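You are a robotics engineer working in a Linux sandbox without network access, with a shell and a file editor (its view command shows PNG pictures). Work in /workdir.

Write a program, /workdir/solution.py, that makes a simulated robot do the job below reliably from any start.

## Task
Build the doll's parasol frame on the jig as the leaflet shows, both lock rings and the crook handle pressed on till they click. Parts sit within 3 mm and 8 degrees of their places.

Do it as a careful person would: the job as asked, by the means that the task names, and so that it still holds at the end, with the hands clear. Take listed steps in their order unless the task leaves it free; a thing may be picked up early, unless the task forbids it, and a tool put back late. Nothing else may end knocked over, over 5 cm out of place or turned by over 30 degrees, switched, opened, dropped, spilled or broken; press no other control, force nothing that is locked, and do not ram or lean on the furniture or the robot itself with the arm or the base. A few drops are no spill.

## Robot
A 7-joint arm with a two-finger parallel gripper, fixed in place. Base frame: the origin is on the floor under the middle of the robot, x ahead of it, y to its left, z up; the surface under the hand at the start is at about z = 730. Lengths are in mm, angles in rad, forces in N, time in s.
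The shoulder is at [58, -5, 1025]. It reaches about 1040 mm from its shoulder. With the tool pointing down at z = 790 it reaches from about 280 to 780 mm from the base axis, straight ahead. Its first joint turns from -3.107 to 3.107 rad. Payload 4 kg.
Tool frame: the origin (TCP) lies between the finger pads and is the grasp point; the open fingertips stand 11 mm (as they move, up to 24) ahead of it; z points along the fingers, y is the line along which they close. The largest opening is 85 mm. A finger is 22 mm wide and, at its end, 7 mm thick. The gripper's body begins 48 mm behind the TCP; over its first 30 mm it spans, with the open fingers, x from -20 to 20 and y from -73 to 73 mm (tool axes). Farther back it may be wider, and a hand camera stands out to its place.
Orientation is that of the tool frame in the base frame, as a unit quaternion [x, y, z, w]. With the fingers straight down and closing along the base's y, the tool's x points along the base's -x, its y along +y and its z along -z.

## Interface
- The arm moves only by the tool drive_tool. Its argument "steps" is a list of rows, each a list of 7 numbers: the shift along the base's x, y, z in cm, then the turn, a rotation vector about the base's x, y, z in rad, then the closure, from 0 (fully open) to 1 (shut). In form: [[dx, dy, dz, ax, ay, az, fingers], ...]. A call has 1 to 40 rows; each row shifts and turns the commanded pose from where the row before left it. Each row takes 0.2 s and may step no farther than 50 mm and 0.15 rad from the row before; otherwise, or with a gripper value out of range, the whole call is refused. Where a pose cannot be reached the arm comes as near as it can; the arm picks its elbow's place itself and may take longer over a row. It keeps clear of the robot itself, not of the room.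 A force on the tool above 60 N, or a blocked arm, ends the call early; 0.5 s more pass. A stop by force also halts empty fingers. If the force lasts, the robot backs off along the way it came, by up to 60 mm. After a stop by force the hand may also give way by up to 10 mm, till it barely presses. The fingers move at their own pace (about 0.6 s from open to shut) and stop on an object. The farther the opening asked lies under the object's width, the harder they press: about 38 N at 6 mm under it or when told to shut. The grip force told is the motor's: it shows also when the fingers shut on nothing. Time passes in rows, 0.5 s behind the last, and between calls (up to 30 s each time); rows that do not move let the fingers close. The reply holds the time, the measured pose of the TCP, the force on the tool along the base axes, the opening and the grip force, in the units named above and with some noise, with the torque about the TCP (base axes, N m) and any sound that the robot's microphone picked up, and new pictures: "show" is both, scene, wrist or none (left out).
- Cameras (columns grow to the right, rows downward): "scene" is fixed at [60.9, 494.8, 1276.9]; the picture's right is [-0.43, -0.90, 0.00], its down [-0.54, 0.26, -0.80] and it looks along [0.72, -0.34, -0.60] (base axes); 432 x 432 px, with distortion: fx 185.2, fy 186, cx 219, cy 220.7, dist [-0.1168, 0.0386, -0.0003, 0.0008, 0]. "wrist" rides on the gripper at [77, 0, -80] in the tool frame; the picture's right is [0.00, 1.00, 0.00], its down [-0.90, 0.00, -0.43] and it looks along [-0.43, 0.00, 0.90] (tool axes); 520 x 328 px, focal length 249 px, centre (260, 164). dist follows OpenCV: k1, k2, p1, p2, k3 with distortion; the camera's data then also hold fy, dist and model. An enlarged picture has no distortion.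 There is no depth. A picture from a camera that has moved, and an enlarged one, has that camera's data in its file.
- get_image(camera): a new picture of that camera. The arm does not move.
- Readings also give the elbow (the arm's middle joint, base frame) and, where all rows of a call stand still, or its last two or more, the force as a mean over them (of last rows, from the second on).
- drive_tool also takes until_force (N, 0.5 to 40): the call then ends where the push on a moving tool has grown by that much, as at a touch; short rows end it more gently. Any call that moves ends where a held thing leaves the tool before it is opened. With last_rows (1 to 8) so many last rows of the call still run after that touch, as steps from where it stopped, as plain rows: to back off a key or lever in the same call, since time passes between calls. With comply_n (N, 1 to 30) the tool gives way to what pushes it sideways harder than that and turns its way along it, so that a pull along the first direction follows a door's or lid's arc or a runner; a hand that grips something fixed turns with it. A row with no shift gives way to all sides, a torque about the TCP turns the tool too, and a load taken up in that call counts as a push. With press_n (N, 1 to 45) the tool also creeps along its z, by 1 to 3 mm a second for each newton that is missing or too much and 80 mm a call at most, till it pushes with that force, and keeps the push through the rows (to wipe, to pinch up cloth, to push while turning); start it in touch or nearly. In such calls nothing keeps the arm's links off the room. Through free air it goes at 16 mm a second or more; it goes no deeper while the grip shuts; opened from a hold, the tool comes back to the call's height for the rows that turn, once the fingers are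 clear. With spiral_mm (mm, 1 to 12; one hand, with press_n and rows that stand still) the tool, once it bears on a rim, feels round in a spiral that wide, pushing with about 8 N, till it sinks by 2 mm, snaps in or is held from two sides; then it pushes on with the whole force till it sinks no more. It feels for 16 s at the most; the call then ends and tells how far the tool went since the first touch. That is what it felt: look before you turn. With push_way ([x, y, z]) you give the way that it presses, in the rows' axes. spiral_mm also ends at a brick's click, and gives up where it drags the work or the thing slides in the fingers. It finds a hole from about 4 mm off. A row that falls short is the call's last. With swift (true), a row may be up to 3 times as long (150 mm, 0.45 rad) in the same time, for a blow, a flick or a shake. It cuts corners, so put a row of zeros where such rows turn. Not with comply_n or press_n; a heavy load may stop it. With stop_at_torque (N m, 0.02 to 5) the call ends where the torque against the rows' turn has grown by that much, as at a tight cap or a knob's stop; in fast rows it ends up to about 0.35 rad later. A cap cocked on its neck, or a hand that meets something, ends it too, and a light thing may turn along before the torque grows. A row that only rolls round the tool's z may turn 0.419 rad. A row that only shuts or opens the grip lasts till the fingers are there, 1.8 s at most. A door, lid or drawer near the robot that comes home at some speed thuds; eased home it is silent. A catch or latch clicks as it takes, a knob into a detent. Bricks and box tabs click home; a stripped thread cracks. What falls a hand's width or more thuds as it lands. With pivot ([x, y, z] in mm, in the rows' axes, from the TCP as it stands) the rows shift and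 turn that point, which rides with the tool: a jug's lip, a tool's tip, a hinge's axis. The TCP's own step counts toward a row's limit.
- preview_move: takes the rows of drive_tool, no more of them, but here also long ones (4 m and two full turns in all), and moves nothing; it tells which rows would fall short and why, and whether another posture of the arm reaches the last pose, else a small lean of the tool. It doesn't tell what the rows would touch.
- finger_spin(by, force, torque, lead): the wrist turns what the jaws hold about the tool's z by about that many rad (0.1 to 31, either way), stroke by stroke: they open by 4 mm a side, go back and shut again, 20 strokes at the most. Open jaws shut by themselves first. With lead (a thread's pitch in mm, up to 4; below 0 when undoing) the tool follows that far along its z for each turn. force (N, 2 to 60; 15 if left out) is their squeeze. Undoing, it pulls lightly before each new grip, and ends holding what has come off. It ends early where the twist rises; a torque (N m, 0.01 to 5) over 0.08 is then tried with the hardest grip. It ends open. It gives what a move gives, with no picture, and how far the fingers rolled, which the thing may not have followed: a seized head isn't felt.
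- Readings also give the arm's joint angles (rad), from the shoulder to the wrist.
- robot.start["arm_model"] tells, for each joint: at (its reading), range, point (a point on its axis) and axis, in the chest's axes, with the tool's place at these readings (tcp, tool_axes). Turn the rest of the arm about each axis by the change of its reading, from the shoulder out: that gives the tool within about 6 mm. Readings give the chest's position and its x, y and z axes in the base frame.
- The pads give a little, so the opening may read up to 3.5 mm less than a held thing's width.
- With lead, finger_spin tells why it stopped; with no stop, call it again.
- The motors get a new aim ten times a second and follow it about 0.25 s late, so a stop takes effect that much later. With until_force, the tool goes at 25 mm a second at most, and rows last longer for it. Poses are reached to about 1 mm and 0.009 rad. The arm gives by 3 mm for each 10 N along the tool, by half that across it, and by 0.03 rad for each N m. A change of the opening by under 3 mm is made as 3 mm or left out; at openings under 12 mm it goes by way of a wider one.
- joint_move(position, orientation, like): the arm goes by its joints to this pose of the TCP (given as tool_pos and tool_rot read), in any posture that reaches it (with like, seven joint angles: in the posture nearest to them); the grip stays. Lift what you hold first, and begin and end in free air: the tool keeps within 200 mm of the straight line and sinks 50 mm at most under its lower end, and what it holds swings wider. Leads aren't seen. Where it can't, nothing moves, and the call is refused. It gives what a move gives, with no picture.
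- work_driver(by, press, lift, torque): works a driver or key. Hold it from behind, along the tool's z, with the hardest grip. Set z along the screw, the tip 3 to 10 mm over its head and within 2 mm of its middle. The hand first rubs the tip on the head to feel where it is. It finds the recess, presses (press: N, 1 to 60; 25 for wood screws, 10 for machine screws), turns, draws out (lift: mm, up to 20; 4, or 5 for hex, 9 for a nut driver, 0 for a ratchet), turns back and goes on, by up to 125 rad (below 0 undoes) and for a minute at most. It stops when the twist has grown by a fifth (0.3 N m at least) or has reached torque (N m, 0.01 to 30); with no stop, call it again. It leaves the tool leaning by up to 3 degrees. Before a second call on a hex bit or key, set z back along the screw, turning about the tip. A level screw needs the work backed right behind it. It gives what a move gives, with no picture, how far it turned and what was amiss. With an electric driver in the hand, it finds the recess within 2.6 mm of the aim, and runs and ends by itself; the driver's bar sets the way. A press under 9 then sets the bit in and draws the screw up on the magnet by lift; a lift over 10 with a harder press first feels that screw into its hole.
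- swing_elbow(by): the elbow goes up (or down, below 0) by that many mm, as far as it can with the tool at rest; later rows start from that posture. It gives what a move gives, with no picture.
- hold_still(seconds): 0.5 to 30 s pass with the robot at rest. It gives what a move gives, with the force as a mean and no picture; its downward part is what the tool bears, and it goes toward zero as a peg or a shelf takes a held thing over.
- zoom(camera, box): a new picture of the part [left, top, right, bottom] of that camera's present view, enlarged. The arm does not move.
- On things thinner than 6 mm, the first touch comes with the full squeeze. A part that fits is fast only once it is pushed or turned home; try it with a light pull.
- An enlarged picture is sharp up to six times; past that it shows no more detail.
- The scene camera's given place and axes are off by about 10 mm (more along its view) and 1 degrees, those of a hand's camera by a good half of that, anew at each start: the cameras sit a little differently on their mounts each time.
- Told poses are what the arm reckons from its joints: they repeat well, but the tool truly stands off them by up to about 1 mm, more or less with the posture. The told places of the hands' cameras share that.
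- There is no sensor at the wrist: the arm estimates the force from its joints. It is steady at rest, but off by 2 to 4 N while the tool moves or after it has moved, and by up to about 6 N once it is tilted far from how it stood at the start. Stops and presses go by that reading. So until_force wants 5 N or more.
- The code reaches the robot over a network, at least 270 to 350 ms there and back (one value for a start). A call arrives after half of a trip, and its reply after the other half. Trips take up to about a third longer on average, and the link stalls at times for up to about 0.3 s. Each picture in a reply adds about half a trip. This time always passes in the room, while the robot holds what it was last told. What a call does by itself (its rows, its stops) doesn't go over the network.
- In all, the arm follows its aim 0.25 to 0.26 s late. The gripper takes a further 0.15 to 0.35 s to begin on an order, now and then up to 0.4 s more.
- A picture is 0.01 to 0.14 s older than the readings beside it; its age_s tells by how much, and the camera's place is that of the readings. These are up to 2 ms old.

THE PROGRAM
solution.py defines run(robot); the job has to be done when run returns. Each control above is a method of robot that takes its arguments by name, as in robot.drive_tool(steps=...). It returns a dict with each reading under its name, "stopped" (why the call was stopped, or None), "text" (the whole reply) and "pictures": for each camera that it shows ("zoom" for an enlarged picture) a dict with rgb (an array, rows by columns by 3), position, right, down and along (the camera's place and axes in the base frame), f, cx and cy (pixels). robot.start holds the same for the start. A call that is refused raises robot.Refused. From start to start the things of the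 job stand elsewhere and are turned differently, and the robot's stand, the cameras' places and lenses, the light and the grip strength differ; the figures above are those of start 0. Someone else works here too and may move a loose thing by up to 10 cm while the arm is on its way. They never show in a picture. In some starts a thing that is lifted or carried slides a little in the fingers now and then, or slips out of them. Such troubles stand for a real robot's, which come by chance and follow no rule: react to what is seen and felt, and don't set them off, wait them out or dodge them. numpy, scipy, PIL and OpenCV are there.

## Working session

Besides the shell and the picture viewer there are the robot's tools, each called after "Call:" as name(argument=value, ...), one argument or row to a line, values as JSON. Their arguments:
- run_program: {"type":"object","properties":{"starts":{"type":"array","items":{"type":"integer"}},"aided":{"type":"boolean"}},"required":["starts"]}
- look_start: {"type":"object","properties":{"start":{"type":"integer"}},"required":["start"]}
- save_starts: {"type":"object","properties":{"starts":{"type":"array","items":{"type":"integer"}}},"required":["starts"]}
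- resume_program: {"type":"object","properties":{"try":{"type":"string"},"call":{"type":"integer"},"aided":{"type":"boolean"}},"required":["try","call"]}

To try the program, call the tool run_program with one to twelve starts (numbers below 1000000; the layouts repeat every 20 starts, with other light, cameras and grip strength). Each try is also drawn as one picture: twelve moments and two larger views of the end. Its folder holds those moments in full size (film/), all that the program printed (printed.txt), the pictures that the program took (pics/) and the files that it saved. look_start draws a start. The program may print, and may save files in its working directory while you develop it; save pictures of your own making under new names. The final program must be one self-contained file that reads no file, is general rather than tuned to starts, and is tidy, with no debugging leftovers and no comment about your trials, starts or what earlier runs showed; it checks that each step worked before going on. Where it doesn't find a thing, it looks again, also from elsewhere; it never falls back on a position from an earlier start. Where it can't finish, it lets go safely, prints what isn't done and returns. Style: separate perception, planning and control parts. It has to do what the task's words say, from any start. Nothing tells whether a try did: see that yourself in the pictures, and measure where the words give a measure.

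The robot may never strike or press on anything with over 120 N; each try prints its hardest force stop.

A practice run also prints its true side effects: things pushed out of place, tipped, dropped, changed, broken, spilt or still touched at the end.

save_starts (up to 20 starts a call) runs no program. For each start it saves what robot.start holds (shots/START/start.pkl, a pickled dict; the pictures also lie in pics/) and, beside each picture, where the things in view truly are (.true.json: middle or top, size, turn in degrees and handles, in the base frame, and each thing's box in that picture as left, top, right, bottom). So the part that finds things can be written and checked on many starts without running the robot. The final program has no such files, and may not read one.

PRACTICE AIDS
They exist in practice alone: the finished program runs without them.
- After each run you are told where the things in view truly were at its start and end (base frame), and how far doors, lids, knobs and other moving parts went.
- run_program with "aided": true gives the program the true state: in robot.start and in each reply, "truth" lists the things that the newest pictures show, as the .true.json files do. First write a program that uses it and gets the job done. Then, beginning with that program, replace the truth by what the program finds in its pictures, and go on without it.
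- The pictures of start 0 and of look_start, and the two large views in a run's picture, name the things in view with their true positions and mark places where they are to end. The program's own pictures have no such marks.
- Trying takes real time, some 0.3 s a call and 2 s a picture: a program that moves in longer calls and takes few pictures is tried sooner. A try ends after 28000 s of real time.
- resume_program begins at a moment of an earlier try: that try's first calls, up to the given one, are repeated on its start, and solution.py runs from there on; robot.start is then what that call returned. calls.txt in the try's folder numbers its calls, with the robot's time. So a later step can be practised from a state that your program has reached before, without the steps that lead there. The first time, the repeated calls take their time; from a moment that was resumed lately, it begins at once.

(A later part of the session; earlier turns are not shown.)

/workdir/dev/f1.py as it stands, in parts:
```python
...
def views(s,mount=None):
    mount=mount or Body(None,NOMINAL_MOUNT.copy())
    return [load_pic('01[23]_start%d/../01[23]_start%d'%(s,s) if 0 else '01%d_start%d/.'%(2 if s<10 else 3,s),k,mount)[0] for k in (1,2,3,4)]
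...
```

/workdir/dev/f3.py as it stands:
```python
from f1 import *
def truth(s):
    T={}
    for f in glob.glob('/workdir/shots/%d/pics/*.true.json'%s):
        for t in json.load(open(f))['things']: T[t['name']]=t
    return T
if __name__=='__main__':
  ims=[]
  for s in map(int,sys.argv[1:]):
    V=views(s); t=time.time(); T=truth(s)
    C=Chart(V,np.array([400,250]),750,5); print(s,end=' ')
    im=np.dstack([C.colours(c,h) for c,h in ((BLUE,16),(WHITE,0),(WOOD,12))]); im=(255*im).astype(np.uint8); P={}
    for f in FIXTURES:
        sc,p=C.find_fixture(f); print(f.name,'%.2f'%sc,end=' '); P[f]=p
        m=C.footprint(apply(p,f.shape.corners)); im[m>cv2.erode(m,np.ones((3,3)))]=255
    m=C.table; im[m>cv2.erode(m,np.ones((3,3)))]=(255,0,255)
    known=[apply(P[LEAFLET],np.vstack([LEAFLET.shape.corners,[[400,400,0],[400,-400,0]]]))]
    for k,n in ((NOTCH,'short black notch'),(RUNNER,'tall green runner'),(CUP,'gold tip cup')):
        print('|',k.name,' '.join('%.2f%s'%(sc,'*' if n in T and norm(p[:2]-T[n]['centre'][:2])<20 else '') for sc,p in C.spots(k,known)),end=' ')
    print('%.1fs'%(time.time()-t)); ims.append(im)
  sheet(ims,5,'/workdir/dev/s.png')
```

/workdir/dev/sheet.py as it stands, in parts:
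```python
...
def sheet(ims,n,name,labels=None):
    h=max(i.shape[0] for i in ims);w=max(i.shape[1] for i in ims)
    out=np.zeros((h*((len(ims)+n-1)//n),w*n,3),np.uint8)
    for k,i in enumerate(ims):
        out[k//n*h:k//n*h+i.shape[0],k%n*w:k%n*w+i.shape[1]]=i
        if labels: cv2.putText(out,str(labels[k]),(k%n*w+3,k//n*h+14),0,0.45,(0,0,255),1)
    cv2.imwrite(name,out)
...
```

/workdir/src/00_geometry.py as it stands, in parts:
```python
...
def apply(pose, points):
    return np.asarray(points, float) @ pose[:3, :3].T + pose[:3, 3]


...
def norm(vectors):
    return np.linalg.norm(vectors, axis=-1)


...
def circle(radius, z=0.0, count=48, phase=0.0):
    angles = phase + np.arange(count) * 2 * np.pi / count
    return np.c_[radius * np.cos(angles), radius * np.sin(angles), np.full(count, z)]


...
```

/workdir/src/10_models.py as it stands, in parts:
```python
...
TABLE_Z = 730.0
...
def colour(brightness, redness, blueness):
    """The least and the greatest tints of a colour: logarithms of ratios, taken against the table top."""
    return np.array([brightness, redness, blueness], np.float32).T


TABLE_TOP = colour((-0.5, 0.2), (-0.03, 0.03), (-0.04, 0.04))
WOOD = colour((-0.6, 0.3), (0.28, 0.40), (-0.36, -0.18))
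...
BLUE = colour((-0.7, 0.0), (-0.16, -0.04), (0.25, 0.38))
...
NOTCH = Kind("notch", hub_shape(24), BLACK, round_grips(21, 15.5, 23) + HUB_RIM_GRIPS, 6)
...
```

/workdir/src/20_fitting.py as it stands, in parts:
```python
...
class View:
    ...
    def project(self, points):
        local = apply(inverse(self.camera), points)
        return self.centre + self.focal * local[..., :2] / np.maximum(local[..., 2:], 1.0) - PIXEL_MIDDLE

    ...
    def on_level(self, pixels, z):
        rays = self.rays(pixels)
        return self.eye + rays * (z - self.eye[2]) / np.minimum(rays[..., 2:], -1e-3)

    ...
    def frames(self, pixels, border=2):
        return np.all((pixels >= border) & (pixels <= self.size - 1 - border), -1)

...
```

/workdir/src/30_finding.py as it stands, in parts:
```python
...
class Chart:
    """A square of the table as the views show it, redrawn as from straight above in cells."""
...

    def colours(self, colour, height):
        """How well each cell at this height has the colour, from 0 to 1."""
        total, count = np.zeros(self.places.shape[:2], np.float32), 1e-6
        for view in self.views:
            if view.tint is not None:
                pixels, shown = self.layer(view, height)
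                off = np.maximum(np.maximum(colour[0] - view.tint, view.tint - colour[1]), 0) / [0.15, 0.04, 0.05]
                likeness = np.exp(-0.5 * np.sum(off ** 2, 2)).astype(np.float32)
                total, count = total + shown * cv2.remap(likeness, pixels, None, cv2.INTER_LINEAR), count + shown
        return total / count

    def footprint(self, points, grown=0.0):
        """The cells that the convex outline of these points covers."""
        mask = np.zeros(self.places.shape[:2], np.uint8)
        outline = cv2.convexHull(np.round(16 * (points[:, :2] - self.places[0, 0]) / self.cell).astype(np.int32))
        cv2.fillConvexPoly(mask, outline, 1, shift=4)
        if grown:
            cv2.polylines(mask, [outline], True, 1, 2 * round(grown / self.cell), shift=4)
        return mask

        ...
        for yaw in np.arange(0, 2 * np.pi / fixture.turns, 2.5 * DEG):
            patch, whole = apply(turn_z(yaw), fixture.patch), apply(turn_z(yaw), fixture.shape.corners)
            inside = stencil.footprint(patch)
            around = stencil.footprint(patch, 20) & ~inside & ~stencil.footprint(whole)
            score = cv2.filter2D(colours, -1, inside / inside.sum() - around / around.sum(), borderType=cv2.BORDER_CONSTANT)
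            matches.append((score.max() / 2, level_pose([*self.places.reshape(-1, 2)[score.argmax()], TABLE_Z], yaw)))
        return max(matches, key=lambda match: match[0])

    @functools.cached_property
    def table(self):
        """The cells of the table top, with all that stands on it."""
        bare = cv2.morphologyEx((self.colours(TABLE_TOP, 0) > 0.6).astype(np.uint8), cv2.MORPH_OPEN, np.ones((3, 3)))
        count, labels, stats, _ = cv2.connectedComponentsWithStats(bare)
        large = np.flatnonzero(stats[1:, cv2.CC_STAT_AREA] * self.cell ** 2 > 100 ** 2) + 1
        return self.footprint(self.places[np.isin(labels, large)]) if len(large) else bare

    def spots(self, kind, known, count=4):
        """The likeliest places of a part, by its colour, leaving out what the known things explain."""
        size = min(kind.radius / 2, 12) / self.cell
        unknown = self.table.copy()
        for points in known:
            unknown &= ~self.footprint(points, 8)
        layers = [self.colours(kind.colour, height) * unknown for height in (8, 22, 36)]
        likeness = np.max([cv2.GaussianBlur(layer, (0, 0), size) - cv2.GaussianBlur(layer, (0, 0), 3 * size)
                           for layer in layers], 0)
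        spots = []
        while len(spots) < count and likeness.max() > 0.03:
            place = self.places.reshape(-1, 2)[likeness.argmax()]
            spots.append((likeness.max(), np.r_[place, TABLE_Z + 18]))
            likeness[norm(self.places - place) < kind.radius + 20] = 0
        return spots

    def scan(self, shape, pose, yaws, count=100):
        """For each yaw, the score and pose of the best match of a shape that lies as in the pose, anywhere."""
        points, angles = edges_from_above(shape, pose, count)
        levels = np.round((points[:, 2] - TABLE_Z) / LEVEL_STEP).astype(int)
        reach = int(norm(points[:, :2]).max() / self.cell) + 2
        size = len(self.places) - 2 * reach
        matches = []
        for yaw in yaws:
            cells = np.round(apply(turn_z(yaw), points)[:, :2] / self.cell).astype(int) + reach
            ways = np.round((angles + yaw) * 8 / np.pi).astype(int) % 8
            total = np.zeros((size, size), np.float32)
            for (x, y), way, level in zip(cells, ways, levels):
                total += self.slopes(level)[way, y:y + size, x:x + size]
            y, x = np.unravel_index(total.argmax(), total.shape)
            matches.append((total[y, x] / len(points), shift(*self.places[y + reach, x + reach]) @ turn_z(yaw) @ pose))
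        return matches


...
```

View /workdir/dev/s.png

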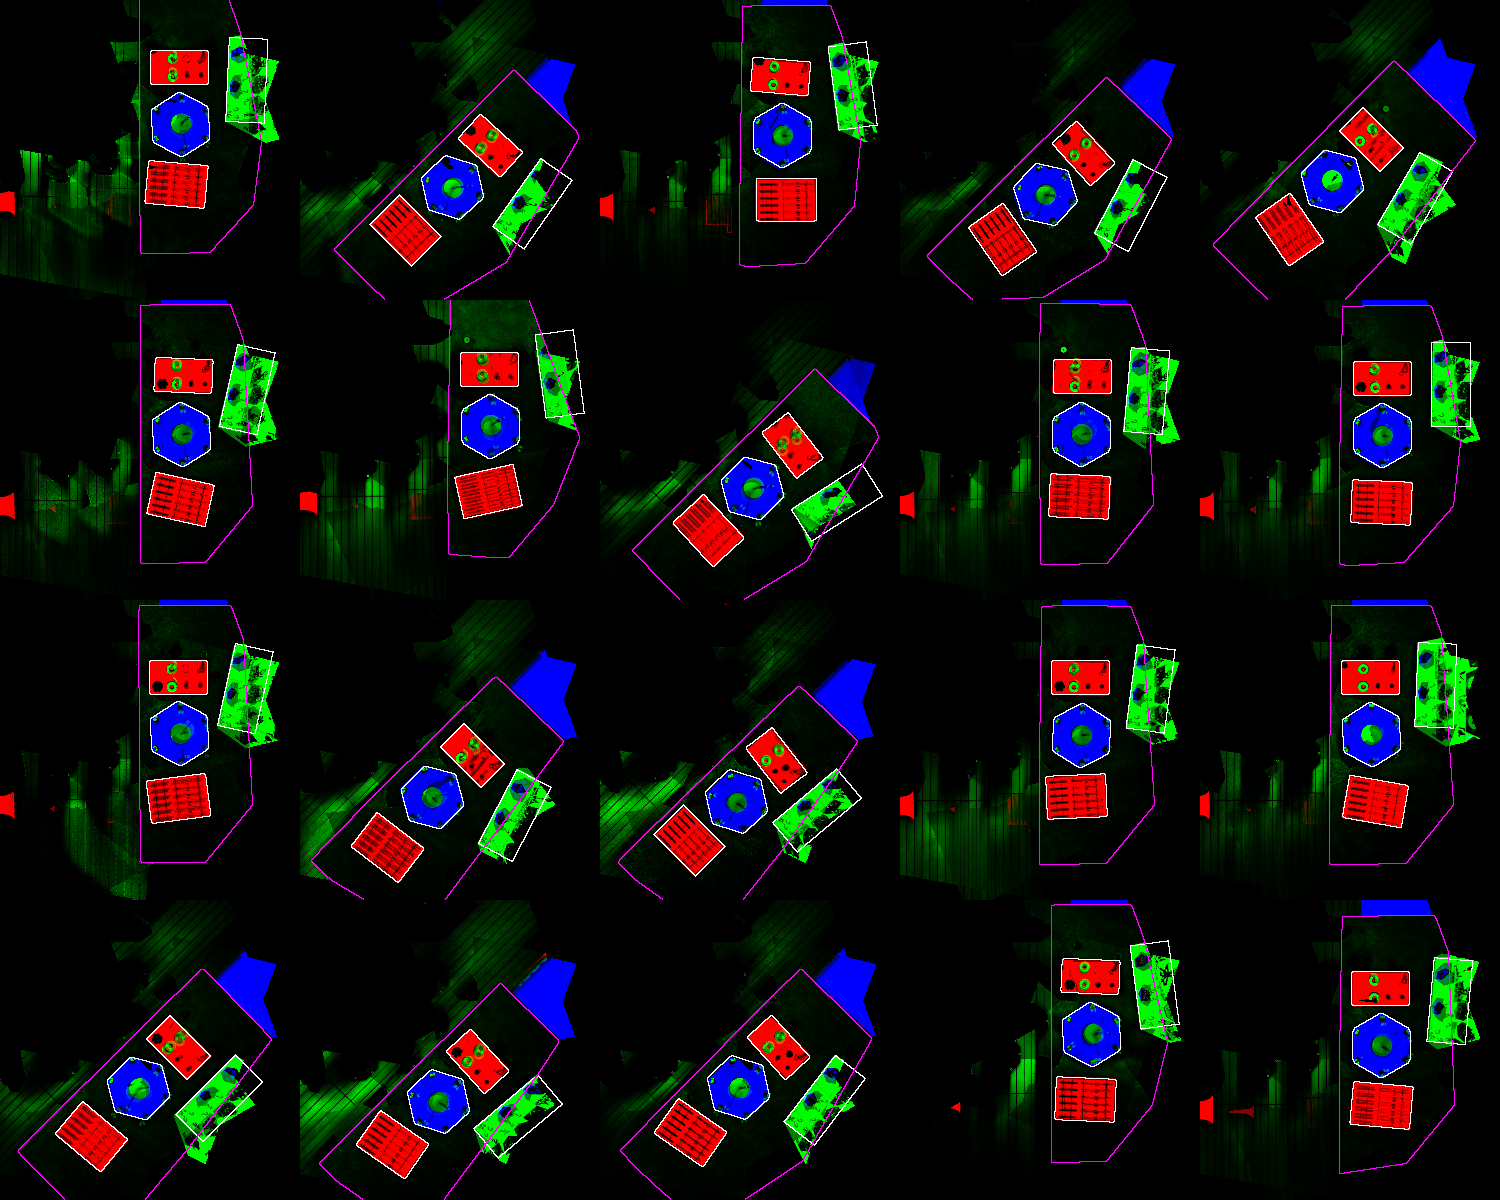

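```bash
cd /workdir && python3 - <<'E'
s=open('src/30_finding.py').read()
a=s.index('    def colours(self'); b=s.index('    def footprint')
s=s[:a]+'''    def colours(self, colour, height, on_table=False):
        """How well each cell at this height has the colour, from 0 to 1."""
        total, count = np.zeros(self.places.shape[:2], np.float32), 1e-6
        for view in self.views:
            if view.tint is not None:
                pixels, shown = self.layer(view, height)
                off = np.maximum(np.maximum(colour[0] - view.tint, view.tint - colour[1]), 0) / [0.15, 0.04, 0.05]
                likeness = cv2.remap(np.exp(-0.5 * np.sum(off ** 2, 2)).astype(np.float32), pixels, None, cv2.INTER_LINEAR)
                if on_table:
                    behind = (view.on_level(pixels, TABLE_Z)[..., :2] - self.places[0, 0]) / self.cell
                    likeness *= cv2.remap(self.table, behind.astype(np.float32), None, cv2.INTER_NEAREST)
                total, count = total + shown * likeness, count + shown
        return total / count

'''+s[b:]
a=s.index('    @functools.cached_property\n    def table'); b=s.index('    def scan')
s=s[:a]+'''    @functools.cached_property
    def table(self):
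        """The cells of the table top, with all that stands on it."""
        bare = cv2.morphologyEx((self.colours(TABLE_TOP, 0) > 0.6).astype(np.uint8), cv2.MORPH_OPEN, np.ones((3, 3)))
        _, labels, stats, _ = cv2.connectedComponentsWithStats(bare)
        large = np.flatnonzero(stats[1:, cv2.CC_STAT_AREA] * self.cell ** 2 > 100 ** 2) + 1
        return cv2.erode(self.footprint(self.places[np.isin(labels, large)]) if len(large) else bare, np.ones((3, 3)))

    def spots(self, kind, known):
        """The likeliest places of a part, by its colour, leaving out what the known bodies explain."""
        unknown = self.table.copy()
        for body in known:
            unknown &= ~self.footprint(apply(body.pose, body.shape.corners), 8)
        size, likeness = min(kind.radius / 2, 12) / self.cell, 0
        for height in (8, 22, 36):
            odd = np.maximum(self.colours(ANY, height, True) - sum(self.colours(c, height) for c in (TABLE_TOP, WOOD, BLUE)), 0)
            layer = (self.colours(kind.colour, height, True) + 0.15 * odd) * unknown
            likeness = np.maximum(likeness, cv2.GaussianBlur(layer, (0, 0), size) - cv2.GaussianBlur(layer, (0, 0), 3 * size))
        spots = []
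        while len(spots) < 12 and likeness.max() > 0.02:
            place = self.places.reshape(-1, 2)[likeness.argmax()]
            spots.append((likeness.max(), np.r_[place, TABLE_Z + 18]))
            likeness[norm(self.places - place) < kind.radius + 20] = 0
        return spots

'''+s[b:]
open('src/30_finding.py','w').write(s)
s=open('src/10_models.py').read()
s=s.replace("TABLE_TOP = colour","ANY = colour((-9, 9), (-9, 9), (-9, 9))\nTABLE_TOP = colour")
open('src/10_models.py','w').write(s)
E
cd dev && sed -i "s/    known=.*/    known=[Body(LEAFLET.shape,P[LEAFLET])]/; s/C.spots(k,known))/C.spots(k,known)[:4])/" f3.py && python3 f3.py $(seq 0 19) | cut -d'|' -f2-
```

```text
 notch 0.67* 0.22 0.13 0.13 | runner 0.69* 0.09 0.08 0.07 | tip cup 0.66* 0.32 0.09 0.09 5.9s
 notch 0.52 0.39* 0.24 0.22 | runner 0.67* 0.09 0.08 0.08 | tip cup 0.65* 0.45 0.16 0.13 5.6s
 notch 0.73* 0.42 0.39 0.36 | runner 0.38* 0.09 0.07 0.07 | tip cup 0.60 0.38 0.29 0.12 5.6s
 notch 0.43 0.42* 0.23 0.21 | runner 0.53* 0.10 0.09 0.08 | tip cup 0.56* 0.39 0.26 0.18 5.4s
 notch 0.65* 0.18 0.14 0.11 | runner 0.73* 0.09 0.08 0.07 | tip cup 0.40* 0.31 0.16 0.12 5.3s
 notch 0.57* 0.17 0.12 0.12 | runner 0.45* 0.09 0.08 0.07 | tip cup 0.66* 0.37 0.22 0.13 5.7s
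 notch 0.69* 0.20 0.11 0.10 | runner 0.74* 0.09 0.08 0.08 | tip cup 0.46 0.13 0.11 0.10 6.1s
 notch 0.64* 0.10 0.10 0.09 | runner 0.70* 0.07 0.07 0.07 | tip cup 0.64* 0.47 0.14 0.10 6.1s
 notch 0.66* 0.17 0.14 0.13 | runner 0.70* 0.07 0.07 0.07 | tip cup 0.38 0.13 0.12 0.12 5.5s
 notch 0.61 0.60 0.57* 0.57 | runner 0.40* 0.08 0.08 0.08 | tip cup 0.56* 0.34 0.15 0.11 6.0s
 notch 0.55* 0.18 0.15 0.14 | runner 0.48* 0.09 0.08 0.07 | tip cup 0.50* 0.32 0.14 0.11 6.1s
 notch 0.30* 0.22 0.20 0.19 | runner 0.53* 0.08 0.07 0.06 | tip cup 0.58* 0.29 0.11 0.11 5.9s
 notch 0.45 0.43* 0.19 0.12 | runner 0.58* 0.13 0.09 0.07 | tip cup 0.69* 0.38 0.14 0.12 5.6s
 notch 0.61* 0.18 0.13 0.13 | runner 0.65* 0.09 0.08 0.07 | tip cup 0.63* 0.47 0.23 0.16 5.3s
 notch 0.41* 0.19 0.10 0.10 | runner 0.69* 0.08 0.08 0.08 | tip cup 0.38 0.32* 0.12 0.11 5.6s
 notch 0.63* 0.17 0.12 0.09 | runner 0.72* 0.15 0.09 0.08 | tip cup 0.49 0.41* 0.11 0.11 5.3s
 notch 0.54* 0.17 0.12 0.12 | runner 0.70* 0.08 0.06 0.06 | tip cup 0.68* 0.42 0.17 0.11 5.4s
 notch 0.55* 0.34 0.32 0.21 | runner 0.71* 0.08 0.08 0.07 | tip cup 0.64* 0.36 0.12 0.10 5.5s
 notch 0.58 0.54* 0.23 0.20 | runner 0.68* 0.09 0.08 0.07 | tip cup 0.39 0.38* 0.21 0.13 4.7s
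 notch 0.56* 0.12 0.11 0.10 | runner 0.73* 0.09 0.08 0.07 | tip cup 0.62* 0.40 0.25 0.12 5.5s
```

```bash
cd /workdir/dev && cat > f4.py <<'E'
from f3 import *
ims=[]
for s in map(int,sys.argv[1:]):
    V=views(s); C=Chart(V,np.array([400,250]),750,5)
    sp=C.spots(NOTCH,[])[:3]
    for v in V:
        if v.tint is None: continue
        im=v.rgb[...,::-1].copy(); n=0
        for sc,p in sp:
            q=v.project(p)
            if v.frames(q): cv2.circle(im,tuple(q.astype(int)),18,(0,0,255),1); n+=1
        if n: ims.append(im)
sheet(ims[:9],3,'/workdir/dev/s.png')
E
python3 f4.py 1 9 18
```

```text
(no output)
```

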